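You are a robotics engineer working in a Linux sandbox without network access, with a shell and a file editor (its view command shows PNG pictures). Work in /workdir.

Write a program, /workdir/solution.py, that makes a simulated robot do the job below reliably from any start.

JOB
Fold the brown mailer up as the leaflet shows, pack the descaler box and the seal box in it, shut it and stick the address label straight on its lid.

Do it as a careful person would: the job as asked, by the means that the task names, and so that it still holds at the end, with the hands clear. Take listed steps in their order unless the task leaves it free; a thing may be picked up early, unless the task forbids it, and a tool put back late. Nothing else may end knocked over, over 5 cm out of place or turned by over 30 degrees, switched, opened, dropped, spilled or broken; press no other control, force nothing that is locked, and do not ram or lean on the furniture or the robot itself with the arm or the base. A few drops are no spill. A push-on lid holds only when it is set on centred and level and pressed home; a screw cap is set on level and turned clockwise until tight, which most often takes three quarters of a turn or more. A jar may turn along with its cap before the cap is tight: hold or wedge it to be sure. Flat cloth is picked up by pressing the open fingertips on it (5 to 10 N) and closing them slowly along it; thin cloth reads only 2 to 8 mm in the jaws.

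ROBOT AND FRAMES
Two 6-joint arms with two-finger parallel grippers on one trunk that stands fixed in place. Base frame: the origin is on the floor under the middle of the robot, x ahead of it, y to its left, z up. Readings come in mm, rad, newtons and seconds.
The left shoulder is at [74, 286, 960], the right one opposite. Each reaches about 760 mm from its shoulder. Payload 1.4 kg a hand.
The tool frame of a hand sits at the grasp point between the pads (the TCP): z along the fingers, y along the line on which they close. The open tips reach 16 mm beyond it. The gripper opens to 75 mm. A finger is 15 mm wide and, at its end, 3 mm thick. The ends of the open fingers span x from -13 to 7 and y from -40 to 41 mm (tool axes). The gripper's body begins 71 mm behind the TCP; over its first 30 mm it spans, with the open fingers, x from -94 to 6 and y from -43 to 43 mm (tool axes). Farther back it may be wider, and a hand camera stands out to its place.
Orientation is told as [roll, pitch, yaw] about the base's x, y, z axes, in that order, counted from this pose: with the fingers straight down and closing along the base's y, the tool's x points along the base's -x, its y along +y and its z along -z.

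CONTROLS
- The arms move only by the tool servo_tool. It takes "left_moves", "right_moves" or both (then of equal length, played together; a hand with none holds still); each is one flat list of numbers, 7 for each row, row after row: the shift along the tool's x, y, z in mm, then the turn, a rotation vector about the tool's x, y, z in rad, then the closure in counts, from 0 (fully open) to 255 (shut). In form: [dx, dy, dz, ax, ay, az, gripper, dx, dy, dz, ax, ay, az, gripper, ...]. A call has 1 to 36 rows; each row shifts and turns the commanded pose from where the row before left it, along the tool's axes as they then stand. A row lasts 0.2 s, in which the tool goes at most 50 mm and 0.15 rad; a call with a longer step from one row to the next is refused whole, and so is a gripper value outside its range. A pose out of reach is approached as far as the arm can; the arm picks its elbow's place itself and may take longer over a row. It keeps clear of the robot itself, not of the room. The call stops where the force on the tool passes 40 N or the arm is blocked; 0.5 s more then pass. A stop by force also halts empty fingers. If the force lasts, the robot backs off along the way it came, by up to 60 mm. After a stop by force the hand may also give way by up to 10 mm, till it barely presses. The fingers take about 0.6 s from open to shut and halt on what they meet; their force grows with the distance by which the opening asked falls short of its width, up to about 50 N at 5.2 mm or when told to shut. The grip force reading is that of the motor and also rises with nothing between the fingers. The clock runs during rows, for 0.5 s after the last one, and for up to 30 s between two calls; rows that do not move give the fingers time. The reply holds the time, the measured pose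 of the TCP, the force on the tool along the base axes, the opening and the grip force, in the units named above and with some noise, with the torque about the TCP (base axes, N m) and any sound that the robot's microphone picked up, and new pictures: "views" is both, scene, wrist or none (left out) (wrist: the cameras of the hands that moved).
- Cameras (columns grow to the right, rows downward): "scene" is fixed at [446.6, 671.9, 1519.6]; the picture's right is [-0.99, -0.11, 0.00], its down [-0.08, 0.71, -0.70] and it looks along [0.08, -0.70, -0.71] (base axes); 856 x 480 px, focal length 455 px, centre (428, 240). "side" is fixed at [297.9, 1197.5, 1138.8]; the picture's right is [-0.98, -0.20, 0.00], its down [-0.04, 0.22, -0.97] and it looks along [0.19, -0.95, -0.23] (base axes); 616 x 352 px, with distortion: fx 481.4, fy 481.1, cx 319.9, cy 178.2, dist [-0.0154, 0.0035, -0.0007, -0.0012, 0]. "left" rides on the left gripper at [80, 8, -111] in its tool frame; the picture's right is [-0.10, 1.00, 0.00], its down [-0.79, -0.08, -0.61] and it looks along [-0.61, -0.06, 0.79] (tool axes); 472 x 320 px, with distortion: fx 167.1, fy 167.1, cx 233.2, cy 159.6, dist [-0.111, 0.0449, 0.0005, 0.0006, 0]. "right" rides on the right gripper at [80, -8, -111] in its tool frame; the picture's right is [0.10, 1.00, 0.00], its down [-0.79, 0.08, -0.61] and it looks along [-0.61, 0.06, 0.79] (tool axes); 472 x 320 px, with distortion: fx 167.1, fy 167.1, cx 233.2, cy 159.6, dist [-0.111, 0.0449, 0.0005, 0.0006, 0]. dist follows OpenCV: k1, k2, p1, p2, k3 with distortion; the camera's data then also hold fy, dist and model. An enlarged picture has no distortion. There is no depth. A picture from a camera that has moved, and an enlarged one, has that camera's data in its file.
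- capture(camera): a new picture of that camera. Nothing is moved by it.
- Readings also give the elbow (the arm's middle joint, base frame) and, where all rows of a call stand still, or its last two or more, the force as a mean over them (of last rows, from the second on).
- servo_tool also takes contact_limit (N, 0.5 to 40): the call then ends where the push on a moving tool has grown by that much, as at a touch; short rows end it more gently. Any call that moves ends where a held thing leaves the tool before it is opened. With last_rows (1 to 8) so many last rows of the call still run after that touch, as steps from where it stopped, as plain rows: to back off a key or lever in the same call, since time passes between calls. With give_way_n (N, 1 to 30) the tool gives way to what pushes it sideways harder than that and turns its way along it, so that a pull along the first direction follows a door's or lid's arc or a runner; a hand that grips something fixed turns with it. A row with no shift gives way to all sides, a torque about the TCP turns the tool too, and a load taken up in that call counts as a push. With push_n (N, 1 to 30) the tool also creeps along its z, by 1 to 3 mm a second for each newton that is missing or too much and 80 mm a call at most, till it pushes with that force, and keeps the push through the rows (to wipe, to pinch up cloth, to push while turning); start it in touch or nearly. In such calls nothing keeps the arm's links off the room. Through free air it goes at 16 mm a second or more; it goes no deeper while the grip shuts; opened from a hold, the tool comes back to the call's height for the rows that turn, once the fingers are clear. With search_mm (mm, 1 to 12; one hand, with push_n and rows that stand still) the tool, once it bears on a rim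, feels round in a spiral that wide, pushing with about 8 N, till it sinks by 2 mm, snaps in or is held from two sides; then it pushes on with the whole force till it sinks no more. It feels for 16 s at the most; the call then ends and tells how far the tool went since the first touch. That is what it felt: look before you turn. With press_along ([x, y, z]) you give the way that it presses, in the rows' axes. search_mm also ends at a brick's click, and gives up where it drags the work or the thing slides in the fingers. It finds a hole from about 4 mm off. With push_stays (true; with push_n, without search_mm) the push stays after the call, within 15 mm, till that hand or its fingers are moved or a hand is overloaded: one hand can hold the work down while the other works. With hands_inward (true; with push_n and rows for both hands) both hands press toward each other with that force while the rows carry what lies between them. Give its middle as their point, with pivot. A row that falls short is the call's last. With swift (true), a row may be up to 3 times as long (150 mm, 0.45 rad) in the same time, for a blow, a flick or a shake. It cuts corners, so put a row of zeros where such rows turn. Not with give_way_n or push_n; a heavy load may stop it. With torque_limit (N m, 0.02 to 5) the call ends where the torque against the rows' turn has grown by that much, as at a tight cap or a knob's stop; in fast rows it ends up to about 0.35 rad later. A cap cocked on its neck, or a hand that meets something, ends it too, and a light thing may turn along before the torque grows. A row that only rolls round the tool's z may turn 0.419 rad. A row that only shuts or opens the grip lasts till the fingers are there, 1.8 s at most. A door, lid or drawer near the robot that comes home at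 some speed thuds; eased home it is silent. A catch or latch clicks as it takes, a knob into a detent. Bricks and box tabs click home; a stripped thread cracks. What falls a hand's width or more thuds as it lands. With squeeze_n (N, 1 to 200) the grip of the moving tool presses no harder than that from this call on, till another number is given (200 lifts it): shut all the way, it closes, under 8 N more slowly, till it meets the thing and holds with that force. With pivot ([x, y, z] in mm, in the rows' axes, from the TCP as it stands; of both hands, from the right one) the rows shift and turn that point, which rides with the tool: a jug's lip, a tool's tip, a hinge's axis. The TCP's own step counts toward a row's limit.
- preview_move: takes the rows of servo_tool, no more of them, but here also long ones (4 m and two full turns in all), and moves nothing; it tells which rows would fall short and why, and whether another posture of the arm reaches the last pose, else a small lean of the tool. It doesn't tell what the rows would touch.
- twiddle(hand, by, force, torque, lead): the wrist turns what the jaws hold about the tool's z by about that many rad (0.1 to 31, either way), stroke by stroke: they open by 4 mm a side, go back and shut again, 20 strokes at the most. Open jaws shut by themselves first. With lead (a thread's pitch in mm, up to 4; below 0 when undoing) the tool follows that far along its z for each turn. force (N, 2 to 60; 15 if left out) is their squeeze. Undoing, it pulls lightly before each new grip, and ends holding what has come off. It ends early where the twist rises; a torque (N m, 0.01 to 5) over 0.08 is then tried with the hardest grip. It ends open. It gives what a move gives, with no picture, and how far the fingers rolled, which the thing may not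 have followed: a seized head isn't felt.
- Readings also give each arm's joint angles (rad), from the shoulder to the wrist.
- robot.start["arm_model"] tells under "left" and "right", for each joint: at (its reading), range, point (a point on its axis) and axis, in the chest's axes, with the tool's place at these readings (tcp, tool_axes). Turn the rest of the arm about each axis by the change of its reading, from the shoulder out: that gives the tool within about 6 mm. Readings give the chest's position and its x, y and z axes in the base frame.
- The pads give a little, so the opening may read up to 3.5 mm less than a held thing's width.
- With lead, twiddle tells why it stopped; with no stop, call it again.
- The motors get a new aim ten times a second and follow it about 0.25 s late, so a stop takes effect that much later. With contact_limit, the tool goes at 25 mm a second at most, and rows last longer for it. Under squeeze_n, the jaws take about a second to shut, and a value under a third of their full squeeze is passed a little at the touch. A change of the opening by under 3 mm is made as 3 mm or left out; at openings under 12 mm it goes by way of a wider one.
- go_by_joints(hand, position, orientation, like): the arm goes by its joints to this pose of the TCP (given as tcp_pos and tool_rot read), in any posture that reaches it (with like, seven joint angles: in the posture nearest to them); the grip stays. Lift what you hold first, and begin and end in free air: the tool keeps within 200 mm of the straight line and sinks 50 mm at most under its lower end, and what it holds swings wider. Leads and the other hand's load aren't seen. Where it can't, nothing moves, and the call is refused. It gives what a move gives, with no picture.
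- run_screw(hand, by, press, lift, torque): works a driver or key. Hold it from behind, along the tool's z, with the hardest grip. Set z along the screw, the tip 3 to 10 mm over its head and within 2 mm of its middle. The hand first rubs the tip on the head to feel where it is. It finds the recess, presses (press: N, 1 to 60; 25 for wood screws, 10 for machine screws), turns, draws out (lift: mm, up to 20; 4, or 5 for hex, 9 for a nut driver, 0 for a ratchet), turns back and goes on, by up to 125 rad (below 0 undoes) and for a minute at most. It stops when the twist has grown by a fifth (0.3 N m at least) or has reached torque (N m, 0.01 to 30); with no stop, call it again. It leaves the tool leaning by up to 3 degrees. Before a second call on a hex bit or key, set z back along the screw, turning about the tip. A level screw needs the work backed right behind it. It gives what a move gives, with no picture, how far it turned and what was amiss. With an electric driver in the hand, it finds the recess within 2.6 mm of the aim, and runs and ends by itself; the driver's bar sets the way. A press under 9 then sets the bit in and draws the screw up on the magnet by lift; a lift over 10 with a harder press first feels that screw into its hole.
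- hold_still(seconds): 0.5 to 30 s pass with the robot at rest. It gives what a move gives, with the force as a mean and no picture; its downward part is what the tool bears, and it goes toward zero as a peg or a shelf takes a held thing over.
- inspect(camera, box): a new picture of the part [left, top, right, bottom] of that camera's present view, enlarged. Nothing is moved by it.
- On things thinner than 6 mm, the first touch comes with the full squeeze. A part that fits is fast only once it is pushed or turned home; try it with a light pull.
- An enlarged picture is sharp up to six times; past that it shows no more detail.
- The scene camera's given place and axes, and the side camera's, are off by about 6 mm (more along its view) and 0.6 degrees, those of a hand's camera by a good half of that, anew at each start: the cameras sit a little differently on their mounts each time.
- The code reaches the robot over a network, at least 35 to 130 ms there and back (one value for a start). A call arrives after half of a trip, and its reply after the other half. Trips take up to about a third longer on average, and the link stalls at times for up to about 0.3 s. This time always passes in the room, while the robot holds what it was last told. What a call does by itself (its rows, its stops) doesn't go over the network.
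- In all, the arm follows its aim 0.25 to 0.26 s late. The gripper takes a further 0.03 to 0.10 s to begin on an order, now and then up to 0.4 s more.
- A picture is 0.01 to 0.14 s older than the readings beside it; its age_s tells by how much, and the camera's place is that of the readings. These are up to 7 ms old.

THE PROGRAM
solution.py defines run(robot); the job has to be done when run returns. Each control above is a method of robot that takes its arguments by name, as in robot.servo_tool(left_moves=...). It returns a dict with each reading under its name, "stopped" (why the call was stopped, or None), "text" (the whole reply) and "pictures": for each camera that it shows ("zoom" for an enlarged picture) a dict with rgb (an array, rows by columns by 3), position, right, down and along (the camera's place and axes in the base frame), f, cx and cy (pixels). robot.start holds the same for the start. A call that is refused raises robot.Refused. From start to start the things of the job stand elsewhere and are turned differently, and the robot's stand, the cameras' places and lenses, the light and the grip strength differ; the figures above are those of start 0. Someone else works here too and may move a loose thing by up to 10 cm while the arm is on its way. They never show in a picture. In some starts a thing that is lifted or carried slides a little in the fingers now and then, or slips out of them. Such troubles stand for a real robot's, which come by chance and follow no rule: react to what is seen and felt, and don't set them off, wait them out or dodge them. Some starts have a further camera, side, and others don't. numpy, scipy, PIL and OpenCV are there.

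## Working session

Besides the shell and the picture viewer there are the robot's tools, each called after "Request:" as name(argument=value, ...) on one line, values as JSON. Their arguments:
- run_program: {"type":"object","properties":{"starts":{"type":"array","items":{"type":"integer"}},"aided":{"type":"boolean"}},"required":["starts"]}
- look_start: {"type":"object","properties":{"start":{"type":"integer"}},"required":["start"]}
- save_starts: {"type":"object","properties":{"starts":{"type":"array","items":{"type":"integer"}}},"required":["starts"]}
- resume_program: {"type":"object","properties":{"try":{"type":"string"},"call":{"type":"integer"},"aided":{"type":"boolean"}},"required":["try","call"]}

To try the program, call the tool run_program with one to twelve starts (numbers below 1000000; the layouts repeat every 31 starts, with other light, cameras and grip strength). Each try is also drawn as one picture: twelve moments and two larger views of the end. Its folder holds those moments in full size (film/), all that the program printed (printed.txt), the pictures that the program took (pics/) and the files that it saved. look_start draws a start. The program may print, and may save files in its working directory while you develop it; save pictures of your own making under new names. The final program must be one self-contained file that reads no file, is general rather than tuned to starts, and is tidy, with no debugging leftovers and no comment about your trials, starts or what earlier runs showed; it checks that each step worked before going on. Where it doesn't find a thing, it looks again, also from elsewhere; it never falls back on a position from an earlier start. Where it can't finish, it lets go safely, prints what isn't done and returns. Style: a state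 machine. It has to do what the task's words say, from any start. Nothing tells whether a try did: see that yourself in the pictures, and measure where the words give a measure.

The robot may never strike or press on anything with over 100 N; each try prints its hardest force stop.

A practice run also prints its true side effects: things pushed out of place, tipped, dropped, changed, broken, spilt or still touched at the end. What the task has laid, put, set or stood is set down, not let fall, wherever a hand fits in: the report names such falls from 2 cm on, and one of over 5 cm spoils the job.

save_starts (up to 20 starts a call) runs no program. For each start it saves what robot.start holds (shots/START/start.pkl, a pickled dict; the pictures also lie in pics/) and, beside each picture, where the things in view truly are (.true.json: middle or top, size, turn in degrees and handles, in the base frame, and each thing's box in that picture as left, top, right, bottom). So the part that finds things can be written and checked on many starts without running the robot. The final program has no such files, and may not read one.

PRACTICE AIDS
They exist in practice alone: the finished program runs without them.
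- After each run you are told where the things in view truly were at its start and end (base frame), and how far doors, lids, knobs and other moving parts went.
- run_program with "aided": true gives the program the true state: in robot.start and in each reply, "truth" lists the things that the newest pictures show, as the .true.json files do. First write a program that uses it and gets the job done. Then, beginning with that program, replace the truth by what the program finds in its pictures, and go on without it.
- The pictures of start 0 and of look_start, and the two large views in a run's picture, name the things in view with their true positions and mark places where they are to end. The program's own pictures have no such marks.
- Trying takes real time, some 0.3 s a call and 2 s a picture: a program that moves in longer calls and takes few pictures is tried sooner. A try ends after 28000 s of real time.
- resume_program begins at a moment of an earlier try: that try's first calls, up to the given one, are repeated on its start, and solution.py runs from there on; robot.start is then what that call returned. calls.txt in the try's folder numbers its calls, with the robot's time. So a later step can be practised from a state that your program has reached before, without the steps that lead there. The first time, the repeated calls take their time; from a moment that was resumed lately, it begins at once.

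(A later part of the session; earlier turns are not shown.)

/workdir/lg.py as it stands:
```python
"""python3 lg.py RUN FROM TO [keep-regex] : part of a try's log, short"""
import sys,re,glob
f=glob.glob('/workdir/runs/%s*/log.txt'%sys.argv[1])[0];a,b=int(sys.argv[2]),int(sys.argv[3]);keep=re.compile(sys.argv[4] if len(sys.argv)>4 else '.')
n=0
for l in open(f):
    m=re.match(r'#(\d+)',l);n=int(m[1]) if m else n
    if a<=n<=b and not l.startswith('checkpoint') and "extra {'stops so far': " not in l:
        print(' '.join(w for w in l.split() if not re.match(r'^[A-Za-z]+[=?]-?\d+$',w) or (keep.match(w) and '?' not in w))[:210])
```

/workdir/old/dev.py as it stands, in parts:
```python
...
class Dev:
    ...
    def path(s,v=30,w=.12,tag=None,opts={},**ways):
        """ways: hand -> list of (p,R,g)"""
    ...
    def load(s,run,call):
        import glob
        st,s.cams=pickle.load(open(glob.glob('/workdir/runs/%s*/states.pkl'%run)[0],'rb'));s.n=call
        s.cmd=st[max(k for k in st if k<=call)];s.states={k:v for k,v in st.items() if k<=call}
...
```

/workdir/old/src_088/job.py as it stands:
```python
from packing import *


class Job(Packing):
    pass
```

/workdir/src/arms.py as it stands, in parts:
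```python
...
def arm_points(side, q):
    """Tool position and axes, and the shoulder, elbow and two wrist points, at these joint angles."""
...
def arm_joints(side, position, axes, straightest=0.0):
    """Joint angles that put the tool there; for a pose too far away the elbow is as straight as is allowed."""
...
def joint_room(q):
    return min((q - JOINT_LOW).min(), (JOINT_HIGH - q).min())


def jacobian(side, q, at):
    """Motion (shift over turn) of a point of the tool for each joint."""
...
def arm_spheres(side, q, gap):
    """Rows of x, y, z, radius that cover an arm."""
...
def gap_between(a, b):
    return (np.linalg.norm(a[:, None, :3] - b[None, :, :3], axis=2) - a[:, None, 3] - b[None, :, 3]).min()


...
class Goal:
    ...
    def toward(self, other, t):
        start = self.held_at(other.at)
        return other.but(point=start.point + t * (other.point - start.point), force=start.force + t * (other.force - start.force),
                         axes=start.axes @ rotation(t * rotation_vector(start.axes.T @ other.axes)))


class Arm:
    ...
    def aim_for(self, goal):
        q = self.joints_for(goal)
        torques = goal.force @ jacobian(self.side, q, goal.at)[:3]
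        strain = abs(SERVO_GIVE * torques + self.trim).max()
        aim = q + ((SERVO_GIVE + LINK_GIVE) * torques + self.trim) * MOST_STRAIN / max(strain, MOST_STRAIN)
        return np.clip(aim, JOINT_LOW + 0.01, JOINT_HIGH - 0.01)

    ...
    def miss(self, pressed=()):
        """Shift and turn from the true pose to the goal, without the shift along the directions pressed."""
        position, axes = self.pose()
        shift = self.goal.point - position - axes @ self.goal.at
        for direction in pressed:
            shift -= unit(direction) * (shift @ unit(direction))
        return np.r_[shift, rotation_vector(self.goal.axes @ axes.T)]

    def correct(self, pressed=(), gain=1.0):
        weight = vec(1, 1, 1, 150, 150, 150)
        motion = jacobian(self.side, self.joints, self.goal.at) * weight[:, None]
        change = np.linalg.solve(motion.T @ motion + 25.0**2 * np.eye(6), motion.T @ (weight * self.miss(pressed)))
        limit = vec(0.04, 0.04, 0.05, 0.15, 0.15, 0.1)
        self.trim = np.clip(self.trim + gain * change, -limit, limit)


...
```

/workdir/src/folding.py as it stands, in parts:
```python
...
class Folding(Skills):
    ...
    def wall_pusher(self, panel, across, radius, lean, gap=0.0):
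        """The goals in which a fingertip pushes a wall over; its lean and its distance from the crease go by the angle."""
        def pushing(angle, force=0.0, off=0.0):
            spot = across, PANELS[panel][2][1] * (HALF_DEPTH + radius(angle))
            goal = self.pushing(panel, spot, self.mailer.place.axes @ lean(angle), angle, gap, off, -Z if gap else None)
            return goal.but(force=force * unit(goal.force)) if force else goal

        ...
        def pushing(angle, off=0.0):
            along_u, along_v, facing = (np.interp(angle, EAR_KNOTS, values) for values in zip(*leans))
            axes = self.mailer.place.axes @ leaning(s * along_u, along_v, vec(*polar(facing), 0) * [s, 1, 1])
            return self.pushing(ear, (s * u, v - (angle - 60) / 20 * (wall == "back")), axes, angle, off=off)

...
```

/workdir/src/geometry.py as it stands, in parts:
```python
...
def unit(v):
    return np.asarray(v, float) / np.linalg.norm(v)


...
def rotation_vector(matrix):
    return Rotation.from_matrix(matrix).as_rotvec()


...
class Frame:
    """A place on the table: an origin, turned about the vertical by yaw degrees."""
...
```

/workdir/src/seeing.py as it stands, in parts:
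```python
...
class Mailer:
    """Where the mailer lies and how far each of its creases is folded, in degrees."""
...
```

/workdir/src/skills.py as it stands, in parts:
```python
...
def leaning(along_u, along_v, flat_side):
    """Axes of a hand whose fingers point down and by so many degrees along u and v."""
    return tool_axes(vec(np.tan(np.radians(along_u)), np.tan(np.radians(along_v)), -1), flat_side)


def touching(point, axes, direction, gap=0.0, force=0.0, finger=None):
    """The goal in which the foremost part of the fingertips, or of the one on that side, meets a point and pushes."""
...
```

Request:
resume_program(try="089_start1", call=314, aided=true)

```text
start 1: the program ran to its end; ended at 552 s after 35 calls; force stops 0; side effects: sp box front is still touched; sp box right side is still touched; sp box right inner is still touched; sp box right roll is still touched; picture: runs/091_start1/film.png
truly, at the start (base frame, mm): brown mailer middle [410.0, 231.0, 741.0], turned -63.0 degrees; descaler box middle [424.0, -114.0, 762.0], turned -139.0 degrees; brown mailer inside top [414.0, 232.0, 743.0], turned -63.0 degrees; seal box middle [480.0, -178.0, 761.0], turned -139.0 degrees; address label middle [543.0, -253.0, 827.0], turned -139.0 degrees; brown mailer front wall middle [327.0, 189.0, 741.0], turned to 0.0 degrees (shut 90.0, open 0.0); brown mailer right front ear middle [383.0, 80.0, 741.0], turned to -0.0 degrees (shut 90.0, open 0.0); brown mailer left front ear middle [273.0, 299.0, 741.0], turned to -0.0 degrees (shut 90.0, open 0.0); brown mailer right outer wall middle [468.0, 114.0, 741.0], turned to 0.0 degrees (shut 90.0, open 0.0); brown mailer right wall top middle [484.0, 83.0, 741.0], turned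 to 0.0 degrees (shut 90.0, open 0.0); brown mailer left outer wall middle [352.0, 347.0, 741.0], turned to 0.0 degrees (shut 90.0, open 0.0); brown mailer right inner wall middle [499.0, 53.0, 741.0], turned to 0.0 degrees (shut 90.0, open 0.0); brown mailer back wall middle [493.0, 272.0, 741.0], turned to -0.0 degrees (shut 90.0, open 0.0); brown mailer left wall top middle [336.0, 378.0, 741.0], turned to 0.0 degrees (shut 90.0, open 0.0); brown mailer right back ear middle [547.0, 162.0, 741.0], turned to 0.0 degrees (shut 90.0, open 0.0); brown mailer left inner wall middle [321.0, 409.0, 741.0], turned to 0.0 degrees (shut 90.0, open 0.0)
truly, at the end (base frame, mm): brown mailer middle [397.0, 242.0, 741.0], turned -78.0 degrees; descaler box middle [424.0, -114.0, 762.0], turned -139.0 degrees; brown mailer inside top [401.0, 243.0, 743.0], turned -78.0 degrees; seal box middle [480.0, -178.0, 761.0], turned -139.0 degrees; address label middle [543.0, -253.0, 827.0], turned -139.0 degrees; brown mailer right outer wall middle [418.0, 146.0, 773.0], turned to 90.3 degrees (shut 90.0, open 0.0); brown mailer right inner wall middle [417.0, 152.0, 776.0], turned to 110.0 degrees (shut 90.0, open 0.0); brown mailer right back ear middle [454.0, 157.0, 775.0], turned to 89.9 degrees (shut 90.0, open 0.0); brown mailer right wall top middle [417.0, 150.0, 806.0], turned to 70.1 degrees (shut 90.0, open 0.0); brown mailer right front ear middle [385.0, 142.0, 771.0], turned to 89.9 degrees (shut 90.0, open 0.0); brown mailer left front ear middle [299.0, 343.0, 772.0], turned to -29.5 degrees (shut 90.0, open 0.0); brown mailer front wall middle [338.0, 229.0, 773.0], turned to 90.8 degrees (shut 90.0, open 0.0); brown mailer left outer wall middle [370.0, 369.0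, 742.0], turned to 0.4 degrees (shut 90.0, open 0.0); brown mailer back wall middle [461.0, 256.0, 773.0], turned to 83.3 degrees (shut 90.0, open 0.0); brown mailer right lid wing middle [497.0, 151.0, 864.0], turned to -0.0 degrees (shut 90.0, open 0.0); brown mailer left wall top middle [363.0, 403.0, 742.0], turned to -0.0 degrees (shut 90.0, open 0.0)
truly, parts that move: brown mailer front wall turns from 90 (shut) to 0 (open) degrees: 0 at the start, 0 to 156.6 on the way, 90.8 at the end; brown mailer right front ear turns from 90 (shut) to 0 (open) degrees: -0 at the start, -54.9 to 154.9 on the way, 89.9 at the end; brown mailer left front ear turns from 90 (shut) to 0 (open) degrees: -0 at the start, -54.9 to 1.4 on the way, -29.5 at the end; brown mailer right outer wall turns from 90 (shut) to 0 (open) degrees: 0 at the start, 0 to 90.4 on the way, 90.3 at the end; brown mailer right wall top turns from 90 (shut) to 0 (open) degrees: 0 at the start, 0 to 71.5 on the way, 70.1 at the end; brown mailer left outer wall turns from 90 (shut) to 0 (open) degrees: 0 at the start, 0 to 1.2 on the way, 0.4 at the end; brown mailer right inner wall turns from 90 (shut) to 0 (open) degrees: 0 at the start, 0 to 114 on the way, 110 at the end; brown mailer back wall turns from 90 (shut) to 0 (open) degrees: -0 at the start, -0 to 156.9 on the way, 83.3 at the end
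TROUBLE the right tabs did not click ['7, in run', '60, in rolling_right_side', '352, in roll_side']
reached raising_right_side
```

```bash
cd /workdir && python3 lg.py 091_start1 314 400 'B=|RT|RI|RO' | grep -v "^#3.. roll (1"; echo; echo S0; python3 lg.py 089_start0 296 330 'RT|RI|RO|F='; echo S4; python3 lg.py 089_start4 90 165 'LID|TF|B='
```

```text
#314 restored |l e-0,-5,-3 F3,-0,-10 o20 g2.3 |r e-1,0,-3 F-0,-0,1 o2 | 396,242,742 y-79 B=79 RI=10 RO=42 RT=9
#321 roll (63, 108) |r e3,-2,-3 F-4,1,-3 o12 | 396,242,741 y-79 B=79 RI=25 RO=90 RT=23
#322 roll (45, 85) |r e3,-3,-7 F-3,1,-4 o21 | 396,242,741 y-79 B=79 RI=27 RO=90 RT=57
#323 roll (42, 64) |r e2,-1,-2 F-2,1,-4 o17 | 396,242,741 y-78 B=80 RI=32 RO=90 RT=69
#324 roll (48, 40) |r e2,-0,4 F-2,2,-5 o16 | 397,242,741 y-78 B=81 RI=55 RO=90 RT=69
#325 roll (54, 20) |r e2,2,4 F-2,2,-4 o18 | 397,242,741 y-78 B=81 RI=77 RO=90 RT=66
#326 roll (56, 8) |r e2,2,1 F-2,2,-4 o17 | 397,242,741 y-78 B=81 RI=79 RO=88 RT=67
#328 low |r e2,2,1 F-2,1,-4 o21 | 397,242,742 y-78 B=81 RI=78 RO=88 RT=67
#329 extra {'stopped in row 3 (right hand)': 'the held thing left the tool; the commanded pose is now the measured one'}
#331 close 65 |r e1,3,1 F-0,-1,-0 o8 | 397,242,742 y-78 B=81 RI=90 RO=90 RT=65
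#332 close 74 |r e2,3,1 F-1,-1,-1 o9 | 397,243,741 y-78 B=82 RI=101 RO=90 RT=65
#333 extra {'stopped in row 2 (right hand)': 'the held thing left the tool; the commanded pose is now the measured one'}
#335 close 82 |r e2,4,1 F-1,-1,-1 o10 | 397,242,741 y-78 B=82 RI=108 RO=90 RT=66
#336 pinched [95. 14. 10.] |r e1,3,2 F-0,-0,-0 o3 g8.6 |l e-0,-5,-3 F3,-0,-10 o20 g2.3 | 397,243,742 y-78 B=83 RI=114 RO=90 RT=65
#339 palm 7 [91. 23. 19.] |r e-3,-1,5 F0,1,-8 o53 | 397,242,742 y-78 B=82 RI=105 RO=89 RT=68
#340 shut |r e-1,-1,4 F-0,1,-8 o51 g8.6 | 397,242,741 y-78 B=83 RI=110 RO=90 RT=69
#341 palm 12 [90. 22. 19.] |r e-4,-1,4 F0,1,-13 o85 | 397,242,741 y-78 B=83 RI=102 RO=89 RT=71
#342 shut |r e-2,-2,4 F-0,1,-13 o85 g8.7 | 397,242,741 y-78 B=83 RI=110 RO=90 RT=69
#343 palm 16 [89. 22. 19.] |r e-5,-2,4 F-0,1,-17 o112 | 397,242,741 y-78 B=83 RI=109 RO=89 RT=69
#344 shut |r e-3,-2,4 F-0,1,-18 o111 g8.6 | 397,242,741 y-78 B=83 RI=110 RO=90 RT=70
#345 palm 18 [91. 23. 18.] |r e-3,-1,4 F0,0,-19 o124 | 397,242,741 y-78 B=83 RI=109 RO=89 RT=69
#346 shut |r e-3,-2,4 F-0,1,-19 o123 g8.6 | 397,242,741 y-78 B=83 RI=109 RO=90 RT=70
#347 palm 18 [90. 22. 19.] |r e-4,-2,4 F0,1,-19 o124 | 397,242,741 y-78 B=83 RI=109 RO=89 RT=69
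#348 shut |r e-2,-3,4 F-0,1,-20 o123 g8.6 | 397,242,741 y-78 B=83 RI=110 RO=90 RT=70
TROUBLE the right tabs did not click ['7, in run', '60, in rolling_right_side', '352, in roll_side']
#348 trouble |l e0,-4,-3 F3,-0,-10 o20 g2.3 |r e-2,-3,4 F-0,1,-20 o123 g8.6 | 397,242,741 y-78 B=83 RI=110 RO=90 RT=70

S0
#296 ready |r e-3,-11,8 F-1,1,-4 o17 | 385,291,742 y-85 F=89
#297 ear -8 |r e-1,-1,10 F-2,2,-5 o17 | 385,291,742 y-85 F=89
#298 ear 35 |r e-5,2,2 F1,0,-1 o12 | 385,291,742 y-85 F=89
#299 ear 78 |r e0,3,-2 F-1,1,-2 o9 | 385,291,742 y-85 F=89
#300 ear 121 |r e-3,-5,-3 F3,-1,0 o12 | 385,291,742 y-85 F=89
#301 ear 150 |r e-1,-1,0 F1,-1,-1 o16 | 385,291,742 y-85 F=89
#301 most |r e-1,-1,0 F1,-1,-1 o16 | 385,291,742 y-85 F=89
#303 MARK raising_right_side | 385,291,742 y-85 F=89
#307 set down |l e0,-0,-5 F-1,-1,-11 o20 g2.1 | 396,337,742 y-86 F=89
seen q0.45 ~30 ~36 [398.3 334.4] -86.2
#313 beside |r e-1,-1,-1 F3,-2,2 o16 |l e-0,-1,-7 F-0,-1,7 o9 g2.1 | 395,338,749 y-86 t4 F=86 RO=-1
#314 on edge |r e4,6,-1 F2,-3,3 o7 |l e-1,-1,-7 F-0,-1,7 o8 g2.1 | 396,339,748 y-86 t4 F=85 RO=1
#316 scooped 30 |r e-7,4,7 F2,-2,1 o6 |l e-3,-1,-5 F-0,-1,-12 o19 g2.1 | 395,341,742 y-86 F=89 RI=1 RT=1
#317 scooped 45 |r e-2,-1,2 F3,-2,1 o7 |l e-3,-1,-5 F-0,-1,-12 o19 g2.1 | 395,341,742 y-86 F=89 RI=1 RT=1
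#318 scooped 60 |r e-2,-2,7 F1,-0,-2 o15 |l e-3,-1,-5 F-0,-1,-12 o19 g2.1 | 395,341,742 y-86 F=89 RI=1 RT=1
#319 scooped 68 |r e2,-2,2 F1,0,-2 o14 |l e-3,-1,-5 F-0,-1,-12 o19 g2.1 | 395,341,742 y-86 F=89 RI=1 RT=1
#322 round |r e-0,-0,0 F2,-1,1 o7 | 395,341,742 y-86 F=89 RI=1 RT=1
TROUBLE the right hand closed on nothing ['7, in run', '54, in raising_right_side', '289, in raise_side']
#323 trouble |l e-3,-1,-5 F-0,-1,-12 o19 g2.1 |r e-1,-1,0 F2,-1,1 o8 | 395,341,742 y-86 F=89 RI=1 RT=1
S4
#95 turned |l e3,-9,1 F-0,-2,-4 o15 |r e-2,-1,3 F-1,1,-8 o79 | 384,269,741 y-57
seen q0.82 [387.1 273.7] -56.4
#111 turned |l e1,-1,1 F-2,-2,-5 o39 |r e-1,-0,2 F-0,2,-8 o73 | 361,268,741 y5
seen q0.89 [365.1 272.6] 5.5
seen q0.93 [400.1 242. ] 6.8
#130 MARK raising_back | 397,238,741 y6
#151 on edge |l e-0,-10,1 F-0,-3,-3 o23 | 399,228,742 y6
#152 scooped |l e1,-22,-17 F-0,0,-0 o3 | 401,213,741 y8
seen q0.92 ~1 ~1 ~1 [405.1 217.8] 8.4
#161 push 20 |l e-0,-9,15 F-0,-0,0 o3 | 403,199,741 y8
#162 push 45 |l e0,-7,5 F0,-0,0 o2 | 403,199,741 y8
#163 push 75 |l e0,-2,-5 F0,0,0 o3 | 403,199,741 y8
#164 push 100 |l e1,-1,-8 F-0,0,0 o3 | 403,199,741 y8
#165 push 120 |l e1,1,-9 F0,-0,-0 o1 | 403,199,741 y8
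```

```bash
cd /workdir && grep -n "extra" runs/089_start4/log.txt | grep -v "{'stops so far': [0-9]*}" | cut -c1-260 | head; grep -n "extra" runs/089_start4/log.txt | head -5| cut -c1-200;  grep -n "extra" runs/089_start0/log.txt | head -4| cut -c1-260; sed -n 130,152p runs/089_start4/calls.txt | tr '\n' ';'; python3 - <<'E'
import sys; sys.path.insert(0,'/workdir/src')
from dev import *
w=pickle.load(open('/workdir/runs/089_start4/wrench.pkl','rb'))
np.set_printoptions(precision=3)
for n,h,aim,j,wr in w:
    if 131<=n<=151 and h=='right': print(n,np.round(arm_points(h,j)[0]),aim-j,np.round(wr[:3]))
E
```

```text
16:   #137 extra {'stops so far': 1, 'stopped in row 12 (right hand)': 'the arm was blocked (hand on something outside); the commanded pose is now the measured one'}
18:   #139 extra {'stops so far': 2, 'stopped in row 3 (right hand)': 'the arm was blocked (hand on something outside); the commanded pose is now the measured one'}
20:   #141 extra {'stops so far': 3, 'stopped in row 4 (right hand)': 'the arm was blocked (hand on something outside); the commanded pose is now the measured one'}
22:   #143 extra {'stops so far': 4, 'stopped in row 3 (right hand)': 'the arm was blocked (hand on something outside); the commanded pose is now the measured one'}
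16:   #137 extra {'stops so far': 1, 'stopped in row 12 (right hand)': 'the arm was blocked (hand on something outside); the commanded pose is now the measured one'}
17:   #138 extra {'stops so far': 1}
18:   #139 extra {'stops so far': 2, 'stopped in row 3 (right hand)': 'the arm was blocked (hand on something outside); the commanded pose is now the measured one'}
19:   #140 extra {'stops so far': 2}
20:   #141 extra {'stops so far': 3, 'stopped in row 4 (right hand)': 'the arm was blocked (hand on something outside); the commanded pose is now the measured one'}
53:   #228 extra {'stops so far': 1, 'stopped in row 2 (right hand)': 'the arm was blocked (hand on something outside); the commanded pose is now the measured one'}
54:   #229 extra {'stops so far': 1}
55:   #230 extra {'stops so far': 1}
57:   #231 extra {'stops so far': 1}
130 214.5 s capture;131 217.8 s servo_tool;132 223.2 s servo_tool;133 224.8 s servo_tool;134 225.7 s servo_tool;135 226.7 s servo_tool;136 227.6 s servo_tool;137 231.1 s servo_tool;138 231.8 s servo_tool;139 233.5 s servo_tool;140 234.2 s servo_tool;141 236.1 s servo_tool;142 236.8 s servo_tool;143 238.5 s servo_tool;144 239.2 s servo_tool;145 241.0 s servo_tool;146 242.1 s servo_tool;147 243.1 s servo_tool;148 244.0 s servo_tool;149 245.0 s servo_tool;150 245.9 s servo_tool;151 247.9 s servo_tool;152 249.9 s servo_tool;131 [ 241. -487. 1020.] [-0.002 -0.001 -0.     0.001  0.004  0.004] [ 1. -0.  0.]
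132 [372. 205. 840.] [-0.004  0.012 -0.017 -0.002 -0.    -0.003] [0. 0. 1.]
133 [396. 229. 762.] [-0.007  0.009 -0.014 -0.003  0.007 -0.009] [-1. -2.  2.]
134 [402. 229. 763.] [-0.006  0.013 -0.015 -0.001  0.007 -0.006] [-1. -1.  0.]
135 [402. 229. 763.] [-0.005  0.016 -0.019  0.009  0.007 -0.002] [-0.  0.  0.]
136 [400. 228. 760.] [-0.005  0.016 -0.02   0.006  0.008  0.001] [-1. -0.  0.]
137 [402. 230. 759.] [0. 0. 0. 0. 0. 0.] [ 0. -0. -1.]
138 [401. 228. 757.] [-0.    -0.001  0.003 -0.012  0.002 -0.   ] [-0.  0.  0.]
139 [402. 232. 759.] [0. 0. 0. 0. 0. 0.] [1. 1. 0.]
140 [400. 229. 757.] [-0.     0.001 -0.002 -0.015  0.001 -0.   ] [0. 0. 0.]
141 [401. 233. 759.] [0. 0. 0. 0. 0. 0.] [ 0.  1. -0.]
142 [400. 230. 757.] [ 0.001 -0.001  0.001 -0.013 -0.002  0.001] [ 0. -1.  0.]
143 [402. 234. 759.] [0. 0. 0. 0. 0. 0.] [0. 1. 0.]
144 [401. 231. 757.] [ 0.    -0.001  0.003 -0.018  0.    -0.   ] [ 1. -1.  0.]
145 [401. 231. 757.] [ 0.    -0.     0.    -0.016  0.    -0.   ] [0. 0. 0.]
146 [401. 231. 757.] [ 0.    -0.     0.    -0.016  0.    -0.   ] [-1.  1. -0.]
147 [401. 231. 757.] [ 0.     0.    -0.001 -0.015  0.    -0.   ] [-0.  0.  1.]
148 [401. 231. 757.] [-0.    -0.001  0.002 -0.019  0.002 -0.001] [0. 0. 0.]
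149 [401. 231. 757.] [-0.    -0.001  0.002 -0.018  0.002 -0.001] [ 0.  1. -0.]
150 [401. 231. 757.] [-0.    -0.     0.001 -0.018  0.002 -0.001] [-0.  0.  0.]
151 [401. 231. 756.] [ 0.    -0.001  0.002 -0.019 -0.001  0.   ] [ 0.  0. -0.]
```

```bash
cd /workdir && python3 - <<'E'
import sys; sys.path.insert(0,'/workdir/src')
from dev import *
np.set_printoptions(precision=3)
import glob
place=Frame(400,242,6.8)
for lean in ((36,28),(32,28),(28,30),(30,24),(24,30)):
    g=touching(place(0,2,CARD),place.axes@leaning(*lean,-U),-Z,0,11)
    q=arm_joints('right',g.position,g.axes)
    print(lean,q,SERVO_GIVE*(g.force@jacobian('right',q,g.at)[:3]),SERVO_GIVE*((place.axes@vec(0,1.5,-11))@jacobian('right',q,g.at)[:3]))
# largest lag that was not blocked
for f in sorted(glob.glob('/workdir/runs/089*/wrench.pkl')):
    w=pickle.load(open(f,'rb'))
    for h in SIGN:
        d=np.array([abs(a-j) for n,hh,a,j,wr in w if hh==h]);print(f[14:24],h,d.max(0))
E
grep -h "blocked" runs/089*/log.txt | cut -c1-120
```

```text
(36, 28) [0.997 1.168 1.069 0.187 1.407 0.963] [ 0.     0.085  0.052  0.164 -0.008 -0.025] [ 0.008  0.082  0.047  0.139  0.009 -0.018]
(32, 28) [0.978 1.201 0.981 0.278 1.473 0.953] [ 0.     0.085  0.052  0.154 -0.019 -0.025] [ 0.008  0.082  0.047  0.129 -0.002 -0.018]
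(28, 30) [0.952 1.226 0.929 0.321 1.567 0.949] [ 0.     0.085  0.051  0.148 -0.034 -0.027] [ 0.008  0.082  0.047  0.123 -0.018 -0.02 ]
(30, 24) [0.987 1.269 0.805 0.448 1.447 0.933] [ 0.     0.085  0.051  0.138 -0.015 -0.022] [ 0.008  0.082  0.047  0.112  0.002 -0.015]
(24, 30) [0.935 1.28  0.807 0.427 1.628 0.935] [ 0.     0.085  0.05   0.136 -0.044 -0.027] [ 0.008  0.082  0.046  0.112 -0.029 -0.02 ]
089_start0 left [0.038 0.121 0.068 0.139 0.101 0.029]
089_start0 right [0.021 0.087 0.074 0.16  0.065 0.026]
089_start1 left [0.032 0.118 0.068 0.127 0.087 0.034]
089_start1 right [0.028 0.142 0.087 0.126 0.07  0.032]
089_start2 left [0.032 0.097 0.074 0.159 0.123 0.033]
089_start2 right [0.021 0.143 0.073 0.133 0.077 0.047]
089_start3 left [0.035 0.108 0.069 0.109 0.082 0.023]
089_start3 right [0.028 0.09  0.055 0.148 0.051 0.025]
089_start4 left [0.014 0.089 0.047 0.116 0.07  0.016]
089_start4 right [0.036 0.069 0.092 0.127 0.043 0.022]
089_start6 left [0.035 0.117 0.054 0.139 0.114 0.03 ]
089_start6 right [0.027 0.139 0.088 0.14  0.063 0.034]
   #228 extra {'stops so far': 1, 'stopped in row 2 (right hand)': 'the arm was blocked (hand on something outside); the
   #198 extra {'stops so far': 1, 'stopped in row 2 (right hand)': 'the arm was blocked (hand on something outside); the
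   #201 extra {'stops so far': 2, 'stopped in row 2 (right hand)': 'the arm was blocked (hand on something outside); the
   #137 extra {'stops so far': 1, 'stopped in row 12 (right hand)': 'the arm was blocked (hand on something outside); th
   #139 extra {'stops so far': 2, 'stopped in row 3 (right hand)': 'the arm was blocked (hand on something outside); the
   #141 extra {'stops so far': 3, 'stopped in row 4 (right hand)': 'the arm was blocked (hand on something outside); the
   #143 extra {'stops so far': 4, 'stopped in row 3 (right hand)': 'the arm was blocked (hand on something outside); the
```

```bash
cd /workdir && python3 lg.py 089_start3 170 250 'F=|B=' | cut -c1-150; python3 lg.py 089_start0 212 240 'F=' | cut -c1-150
```

```text
#170 press 1 [-3. 10. 16.] |l e0,-2,-5 F-0,-6,-27 o57 | 411,244,741 y7 B=161
seen q0.84 ~2 ~2 ~2 [395.8 223.3] 6.7
#174 MARK raising_front | 409,227,741 y7 B=93
#181 lifted |l e-2,1,-1 F1,1,1 o10 g2.4 | 405,286,762 y7 t9 B=89
#185 under |r e-2,-1,-0 F-0,2,-1 o6 | 405,288,763 y7 t9 B=90
seen q0.68 ~2 ~1 ~2 [399.6 288. ] 6.1
#195 pinned |l e-0,-0,-2 F-0,1,-18 o42 |r e-2,0,0 F-0,2,-1 o6 | 413,292,741 y6 B=90 F=14
#196 lift 25 |r e-2,4,-7 F-0,0,4 o42 | 413,292,741 y6 B=90 F=22
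#197 lift 45 |r e-4,-2,-10 F0,2,4 o52 | 413,293,742 y6 B=90 F=32
#200 lift 65 |r e-10,-3,-10 F1,4,2 o47 | 411,296,741 y4 B=89 F=49
#203 lift 85 |r e-12,7,-3 F0,1,2 o28 | 409,307,741 y0 B=88 F=71
#204 lift 102 |r e-6,1,-1 F1,3,0 o15 | 409,307,741 y0 B=88 F=82
#209 again |r e-1,1,-1 F-1,-2,-1 o17 | 409,307,741 y0 B=88 F=39
#210 push 70 |r e-1,-4,-9 F-0,0,-0 o6 | 409,307,741 y0 B=88 F=44
#211 push 90 |r e-5,-3,-11 F-0,1,0 o15 | 409,307,741 y0 B=88 F=63
#212 push 110 |r e-6,-10,-18 F-1,3,-0 o20 | 409,307,741 y0 B=88 F=71
#213 push 130 |r e-6,-23,-23 F-0,6,-2 o24 | 409,307,741 y0 B=88 F=68
#214 push 140 |r e-12,-21,-35 F-0,6,-3 o25 | 409,310,741 y-1 B=88 F=67
#220 press 0.55 [ 40. -13. 2.] |l e-6,10,-26 F-1,2,-3 o15 |r e0,0,-0 F1,4,-11 o94 | 410,327,741 y-4 B=87 F=44
seen q0.61 ~1 ~1 ~2 [409. 352.9] -8.8
TROUBLE the front wall does not stand ['7, in run']
#227 trouble |l e1,-1,-7 F-1,0,3 o7 |r e-2,7,8 F-0,-3,-1 o9 | 422,356,741 y-9 B=86 F=39
#215 under |r e3,-2,0 F0,3,-2 o12 | 405,288,767 y6 t10
seen q0.59 ~1 ~2 ~3 [412.8 288.6] 4.9
#225 pinned |l e-1,0,0 F0,0,-21 o46 |r e1,-0,0 F-0,2,-2 o10 | 410,291,741 y6 F=15
#226 lift 25 |r e-3,2,-9 F-0,-0,4 o40 | 410,291,741 y6 F=21
#227 lift 45 |r e-7,-2,-13 F-0,1,5 o52 | 410,291,741 y6 F=32
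#230 lift 65 |r e-12,-9,-16 F1,5,2 o55 | 408,293,741 y5 F=43
#231 lift 85 |r e-8,5,-3 F1,3,2 o40 | 408,293,741 y5 F=90
#232 lift 102 |r e5,4,8 F0,4,-1 o20 | 408,293,741 y5 F=103
#237 again |r e3,6,20 F0,1,-3 o19 | 408,293,741 y5 F=54
#238 push 70 |r e1,9,17 F1,1,-2 o4 | 408,293,741 y5 F=78
#239 push 90 |r e-0,11,15 F-0,0,-2 o11 | 408,293,741 y5 F=95
#240 push 110 |r e-0,9,13 F-1,-0,-3 o32 | 408,293,741 y5 F=111
```

```bash
cd /workdir && cat > /tmp/s/fl.py <<'E'
import sys; sys.path.insert(0,'/workdir/src')
from dev import *
np.set_printoptions(precision=3)
class S(Skills):
    def __init__(s): pass
d=S()
for px,py,yaw in ((410,292,6),(395,292,10),(395,275,10),(370,292,2)):
  place=Frame(px,py,yaw);d.mailer=Mailer(place,{'back':90})
  pin=touching(place(28,13,CARD),place.axes@leaning(0,4,-U),-Z,0,18);L=arm_spheres('left',arm_joints('left',pin.position,pin.axes),0)
  for lu,lv,r,across in ((8,58,50,-24),(8,58,56,-24),(-15,58,56,-24),(-30,58,56,-24),(-30,55,56,-24),(8,50,56,-24),(-15,52,56,-24),(8,52,56,-45)):
    o=[]
    for a in (25,45,65,85,102):
        ax=place.axes@leaning(np.interp(a,(40,120),(lu,32)),lv,-U)
        g=d.pushing('front',(across,-(HALF_DEPTH+r)),ax,a,OPEN,0,-Z);g.force=unit(g.force)*250/r
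        q=arm_joints('right',g.position,g.axes,0.29);miss=np.linalg.norm(arm_points('right',q)[0]-g.position)
        st=SERVO_GIVE*(g.force@jacobian('right',q,g.at)[:3])
        o.append('%3.0f/%3.0f e%.2f g%2.0f%s'%(1000*st[3],1000*st[4],q[2],gap_between(arm_spheres('right',q,OPEN),L),'!' if miss>1 or joint_room(q)<0.05 else ''))
    print((px,py,yaw),lu,lv,r,across,' | '.join(o))
E
python3 /tmp/s/fl.py
```

```text
(410, 292, 6) 8 58 50 -24 -74/ 50 e1.32 g55 | -80/ 47 e1.29 g48 | -78/ 38 e1.30 g38 | -64/ 28 e1.29 g21 | -42/ 20 e1.29 g 8
(410, 292, 6) 8 58 56 -24 -65/ 45 e1.34 g58 | -71/ 43 e1.31 g51 | -70/ 34 e1.31 g38 | -57/ 25 e1.30 g19 | -38/ 18 e1.28 g 4
(410, 292, 6) -15 58 56 -24 -43/ 57 e0.88 g54 | -56/ 50 e0.93 g51 | -64/ 35 e1.08 g38 | -56/ 23 e1.16 g19 | -38/ 15 e1.21 g 3
(410, 292, 6) -30 58 56 -24 -25/ 67 e0.53 g66! | -44/ 57 e0.53 g56! | -59/ 37 e0.88 g37 | -55/ 22 e1.06 g18 | -39/ 14 e1.16 g 3
(410, 292, 6) -30 55 56 -24 -21/ 69 e0.53 g66! | -42/ 60 e0.53 g58! | -61/ 41 e0.75 g34 | -58/ 25 e0.99 g16 | -43/ 17 e1.11 g 2
(410, 292, 6) 8 50 56 -24 -64/ 47 e1.23 g52 | -74/ 48 e1.19 g46 | -76/ 42 e1.20 g32 | -66/ 34 e1.19 g13 | -48/ 28 e1.18 g 0
(410, 292, 6) -15 52 56 -24 -38/ 61 e0.56 g45 | -55/ 55 e0.65 g43 | -67/ 42 e0.93 g33 | -62/ 30 e1.05 g14 | -46/ 23 e1.12 g 1
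(410, 292, 6) 8 52 56 -45 -67/ 46 e1.39 g60 | -75/ 45 e1.36 g43 | -77/ 39 e1.36 g26 | -66/ 31 e1.34 g 9 | -46/ 25 e1.33 g-2
(395, 292, 10) 8 58 50 -24 -67/ 55 e1.28 g55 | -73/ 52 e1.26 g48 | -72/ 43 e1.28 g38 | -59/ 31 e1.28 g21 | -39/ 22 e1.28 g 8
(395, 292, 10) 8 58 56 -24 -59/ 49 e1.30 g58 | -64/ 47 e1.27 g51 | -64/ 38 e1.29 g38 | -53/ 28 e1.28 g19 | -35/ 20 e1.28 g 4
(395, 292, 10) -15 58 56 -24 -36/ 62 e0.77 g54 | -49/ 55 e0.83 g51 | -58/ 40 e1.04 g38 | -52/ 26 e1.13 g19 | -36/ 17 e1.20 g 3
(395, 292, 10) -30 58 56 -24 -17/ 71 e0.53 g71! | -37/ 63 e0.53 g58! | -54/ 42 e0.80 g37 | -51/ 25 e1.03 g18 | -36/ 16 e1.15 g 3
(395, 292, 10) -30 55 56 -24 -13/ 72 e0.53 g70! | -35/ 66 e0.53 g60! | -55/ 46 e0.65 g34 | -54/ 29 e0.96 g16 | -40/ 19 e1.11 g 2
(395, 292, 10) 8 50 56 -24 -58/ 51 e1.19 g52 | -67/ 52 e1.16 g46 | -71/ 46 e1.18 g32 | -62/ 37 e1.19 g13 | -44/ 30 e1.19 g 0
(395, 292, 10) -15 52 56 -24 -31/ 64 e0.53 g51! | -48/ 60 e0.53 g44! | -61/ 46 e0.88 g33 | -58/ 33 e1.03 g14 | -43/ 25 e1.12 g 1
(395, 292, 10) 8 52 56 -45 -61/ 50 e1.36 g60 | -69/ 49 e1.33 g43 | -71/ 43 e1.35 g26 | -61/ 34 e1.35 g 9 | -43/ 27 e1.34 g-2
(395, 275, 10) 8 58 50 -24 -64/ 56 e1.36 g55 | -70/ 54 e1.34 g48 | -70/ 44 e1.36 g38 | -58/ 32 e1.37 g21 | -38/ 23 e1.38 g 8
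(395, 275, 10) 8 58 56 -24 -56/ 51 e1.38 g58 | -62/ 48 e1.36 g51 | -62/ 39 e1.37 g38 | -51/ 29 e1.37 g19 | -34/ 20 e1.37 g 4
(395, 275, 10) -15 58 56 -24 -33/ 63 e0.89 g54 | -46/ 57 e0.95 g51 | -56/ 41 e1.14 g38 | -50/ 27 e1.23 g19 | -35/ 18 e1.30 g 3
(395, 275, 10) -30 58 56 -24 -14/ 72 e0.53 g66! | -34/ 65 e0.53 g55! | -52/ 44 e0.93 g37 | -50/ 26 e1.13 g18 | -35/ 16 e1.25 g 3
(395, 275, 10) -30 55 56 -24 -10/ 73 e0.53 g65! | -32/ 67 e0.53 g56! | -53/ 48 e0.81 g34 | -53/ 30 e1.08 g16 | -39/ 20 e1.21 g 2
(395, 275, 10) 8 50 56 -24 -56/ 52 e1.28 g52 | -65/ 53 e1.25 g46 | -69/ 47 e1.28 g32 | -60/ 38 e1.29 g13 | -43/ 30 e1.29 g 0
(395, 275, 10) -15 52 56 -24 -28/ 65 e0.59 g45 | -45/ 62 e0.71 g43 | -59/ 48 e1.00 g33 | -57/ 34 e1.14 g14 | -42/ 25 e1.23 g 1
(395, 275, 10) 8 52 56 -45 -59/ 51 e1.44 g60 | -67/ 51 e1.42 g43 | -69/ 44 e1.43 g26 | -60/ 35 e1.43 g 9 | -42/ 27 e1.43 g-2
(370, 292, 2) 8 58 50 -24 -87/ 41 e1.62 g55 | -93/ 37 e1.59 g48 | -90/ 30 e1.58 g38 | -73/ 22 e1.55 g21 | -48/ 16 e1.53 g 8
(370, 292, 2) 8 58 56 -24 -77/ 37 e1.64 g58 | -83/ 34 e1.61 g51 | -80/ 27 e1.59 g38 | -65/ 20 e1.56 g19 | -43/ 14 e1.52 g 4
(370, 292, 2) -15 58 56 -24 -56/ 48 e1.35 g54 | -69/ 39 e1.36 g51 | -74/ 26 e1.44 g38 | -64/ 16 e1.46 g19 | -44/ 11 e1.47 g 3
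(370, 292, 2) -30 58 56 -24 -40/ 57 e1.04 g48 | -58/ 45 e1.12 g47 | -70/ 27 e1.32 g37 | -63/ 15 e1.40 g18 | -44/  9 e1.44 g 3
(370, 292, 2) -30 55 56 -24 -36/ 60 e0.89 g43 | -56/ 49 e0.99 g42 | -72/ 30 e1.24 g34 | -67/ 18 e1.34 g16 | -48/ 13 e1.40 g 2
(370, 292, 2) 8 50 56 -24 -76/ 40 e1.54 g52 | -86/ 39 e1.50 g46 | -87/ 34 e1.48 g32 | -75/ 28 e1.45 g13 | -55/ 23 e1.42 g 0
(370, 292, 2) -15 52 56 -24 -51/ 52 e1.19 g45 | -68/ 45 e1.21 g43 | -78/ 32 e1.32 g33 | -71/ 23 e1.36 g14 | -52/ 18 e1.39 g 1
(370, 292, 2) 8 52 56 -45 -79/ 38 e1.66 g60 | -88/ 36 e1.62 g43 | -88/ 31 e1.60 g26 | -74/ 24 e1.57 g 9 | -53/ 20 e1.53 g-2
```

```bash
cd /workdir && python3 - <<'E'
import sys; sys.path.insert(0,'/workdir/src')
from dev import *
np.set_printoptions(precision=3)
for run,a,b in (('089_start3',195,204),('089_start0',225,232),('089_start2',200,210)):
    w=pickle.load(open('/workdir/runs/%s/wrench.pkl'%run,'rb'));print(run)
    for n,h,aim,j,wr in w:
        if a<=n<=b and h=='right': print(n,np.round(arm_points(h,j)[0]),np.round(arm_points(h,aim)[0]),aim-j,np.round(wr[:3]),np.round(wr[3:],-1))
E
python3 lg.py 089_start2 196 215 'F=' | cut -c1-150
```

```text
089_start3
195 [383. 208. 806.] [381. 211. 802.] [ 0.006  0.016 -0.017  0.006 -0.003  0.001] [ 0. -0.  0.] [80. 90. 50.]
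196 [384. 205. 820.] [386. 217. 861.] [ 0.005 -0.041 -0.02  -0.049  0.038  0.015] [-1. -1. -4.] [ 70.  20. -80.]
197 [383. 210. 832.] [384. 227. 881.] [ 0.013 -0.049 -0.026 -0.064  0.034  0.021] [ 3.  1. -7.] [40.  0. 50.]
198 [378. 212. 825.] [378. 212. 825.] [0. 0. 0. 0. 0. 0.] [-0. -1. -0.] [-80.  50.   0.]
199 [378. 212. 826.] [378. 212. 825.] [ 0.    -0.    -0.001  0.005  0.     0.   ] [ 0. -0. -1.] [30.  0. 20.]
200 [378. 222. 843.] [381. 241. 886.] [ 0.016 -0.03  -0.037 -0.069  0.013  0.007] [-4. -7. -1.] [-210.   10.  -30.]
201 [372. 235. 844.] [372. 235. 844.] [0. 0. 0. 0. 0. 0.] [-1. -1.  0.] [-50.  50. -50.]
202 [372. 235. 844.] [372. 235. 844.] [ 0.     0.    -0.     0.003  0.     0.001] [ 0. -1. -1.] [-60.  20.  30.]
203 [372. 246. 857.] [375. 256. 883.] [ 0.005 -0.015 -0.024 -0.039  0.006  0.012] [-2. -4. -2.] [-80.  10.  20.]
204 [377. 256. 859.] [378. 263. 872.] [ 0.007 -0.002 -0.009 -0.041 -0.001  0.016] [-2. -4. -0.] [-130.   70.    0.]
089_start0
225 [383. 203. 798.] [377. 203. 791.] [ 0.01   0.006  0.014 -0.008 -0.006  0.005] [-0. -1.  1.] [80. 70. 20.]
226 [383. 198. 810.] [386. 210. 849.] [ 0.004 -0.039 -0.022 -0.038  0.041  0.013] [-0. -2. -3.] [ 20.  70. -20.]
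227 [381. 204. 821.] [385. 221. 870.] [ 0.008 -0.048 -0.03  -0.057  0.04   0.025] [-2. -5. -4.] [ 40. -50. -40.]
228 [379. 203. 814.] [379. 203. 814.] [0. 0. 0. 0. 0. 0.] [ 0. -1. -0.] [-40.  20. -30.]
229 [380. 204. 814.] [379. 203. 814.] [-0.    -0.     0.002  0.001  0.    -0.   ] [ 0. -1. -1.] [40. 10. 50.]
230 [379. 212. 828.] [383. 237. 877.] [ 0.021 -0.032 -0.046 -0.084  0.011  0.015] [-4. -7. -3.] [-230.   40.  -20.]
231 [378. 240. 849.] [383. 257. 885.] [ 0.011 -0.023 -0.028 -0.071  0.003  0.013] [-2. -7. -1.] [-200.   20.   20.]
232 [388. 254. 859.] [383. 265. 874.] [ 0.017 -0.007 -0.017 -0.023  0.002  0.013] [-0. -5. -1.] [-150.  -40.  -20.]
089_start2
200 [354. 200. 806.] [356. 220. 853.] [ 0.012 -0.048 -0.027 -0.058  0.037  0.023] [ 0. -2. -6.] [30. 20.  0.]
201 [352. 209. 816.] [354. 236. 870.] [ 0.019 -0.042 -0.031 -0.096  0.032  0.035] [-0. -4. -4.] [-80. -80.  10.]
202 [350. 230. 826.] [351. 254. 875.] [ 0.02  -0.038 -0.028 -0.085  0.014  0.021] [ 0. -4. -3.] [-150.  -20.   40.]
203 [354. 247. 836.] [349. 265. 869.] [ 0.019 -0.021 -0.014 -0.071  0.018  0.019] [ 3. -2. -2.] [-160.   10.   30.]
204 [355. 165. 835.] [357. 161. 837.] [-0.01  -0.006  0.001  0.009  0.008 -0.005] [ 2.  2. -2.] [ 40. -40.  60.]
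205 [359. 140. 809.] [359. 139. 805.] [-0.003  0.012 -0.002 -0.004  0.008 -0.007] [-1. -0.  0.] [ 20.  30. -40.]
206 [358. 175. 783.] [360. 175. 780.] [-0.002  0.013 -0.008 -0.009  0.002  0.002] [-2. -1.  1.] [10. 20. 20.]
207 [361. 175. 780.] [362. 175. 777.] [-0.002  0.011 -0.01  -0.    -0.001  0.001] [-0. -1.  0.] [-10. -10. -40.]
208 [359. 195. 790.] [362. 204. 805.] [ 0.009 -0.013 -0.01  -0.03  -0.004  0.013] [-1. -2.  0.] [-40. -60.  30.]
209 [358. 217. 802.] [356. 229. 820.] [ 0.014 -0.015 -0.006 -0.041  0.006  0.011] [-1. -5.  0.] [-30. -50.  30.]
210 [352. 233. 800.] [345. 244. 811.] [ 0.017 -0.004 -0.009 -0.022  0.011  0.009] [ 1. -2.  1.] [-70.  30.  40.]
#198 pinned |l e-2,-1,0 F0,0,-19 o35 |r e1,1,1 F-0,2,-2 o8 | 371,281,741 y5 F=16
#199 lift 25 |r e1,5,-7 F-1,-1,5 o40 | 371,281,741 y5 F=24
#200 lift 45 |r e-3,-2,-11 F-0,1,5 o52 | 371,281,742 y5 F=32
#201 lift 65 |r e-6,-8,-11 F0,4,4 o60 | 371,281,741 y5 F=50
#202 lift 85 |r e-8,-2,-7 F1,4,2 o54 | 371,282,741 y4 F=81
#203 lift 102 |r e-1,1,2 F0,4,1 o38 | 371,282,741 y4 F=102
#207 again |r e-0,0,0 F0,0,-0 o3 | 371,282,741 y4 F=50
#208 push 70 |r e-1,-2,-6 F1,3,0 o18 | 371,282,741 y4 F=64
#209 push 90 |r e0,3,-1 F0,3,0 o22 | 371,282,741 y4 F=92
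#210 push 110 |r e-2,1,-3 F0,3,-1 o17 | 371,282,741 y4 F=111
#211 push 130 |r e-2,-0,-0 F0,4,-3 o16 | 371,282,741 y4 F=130
#212 push 140 |r e-3,-2,1 F1,7,-8 o40 | 371,282,741 y4 F=137
```

```bash
cd /workdir && ls runs/089_start3 | grep -v "^ov_\|^cp_" ; python3 - <<'E'
import sys; sys.path.insert(0,'/workdir/src')
from dev import *
np.set_printoptions(precision=3)
class S(Folding):
    def __init__(s): pass
run='089_start3'
n,st,arms,ey=pickle.load(open('/workdir/runs/%s/cp_raising_front.pkl'%run,'rb'))
w={n:(aim,j) for n,h,aim,j,wr in pickle.load(open('/workdir/runs/%s/wrench.pkl'%run,'rb')) if h=='right'}
d=S();d.mailer=Mailer(Frame(399.6,288,6.1),{'back':90});a=arms['right']
lifting = d.wall_pusher("front", -24, lambda angle: 50, lambda angle: leaning(np.interp(angle, (40, 120), (8, 32)), 58, -U), OPEN)
a.aim,a.joints=w[197];a.goal=lifting(45,3.6+45/60);a.trim=np.zeros(6);a.trim=a.aim-a.aim_for(a.goal);print('trim',a.trim,a.miss())
a.correct(gain=.6);print('trim',a.trim)
g=lifting(65,3.6+65/60)
for t in (0,.25,.5,.75,1):
    aim=a.aim_for(a.goal.toward(g,t));print(t,aim-a.joints,np.linalg.norm(arm_points('right',aim)[0]-arm_points('right',a.joints)[0]),np.linalg.norm(rotation_vector(arm_points('right',aim)[1].T@arm_points('right',a.joints)[1])))
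E
```

```text
calls.txt
film
film.png
log.pkl
log.txt
pics
printed.txt
solution.py
wrench.pkl
trim [ 0.001 -0.006 -0.001  0.003  0.005  0.001] [ 3.851  2.079 10.092  0.008 -0.012 -0.006]
trim [ 0.001 -0.016 -0.005  0.007  0.002  0.002]
0 [ 0.012 -0.058 -0.029 -0.059  0.03   0.023] 58.35334182292651 0.13866494621098885
0.25 [ 0.02  -0.063 -0.026 -0.069  0.011  0.035] 61.80251903612715 0.1408911509677698
0.5 [ 0.029 -0.067 -0.024 -0.078 -0.009  0.046] 65.32483578769997 0.14409588868902468
0.75 [ 0.038 -0.071 -0.022 -0.086 -0.028  0.056] 68.89804309373778 0.14813483217667767
1 [ 0.047 -0.075 -0.021 -0.093 -0.048  0.066] 72.50427860058527 0.15286524746961053
```

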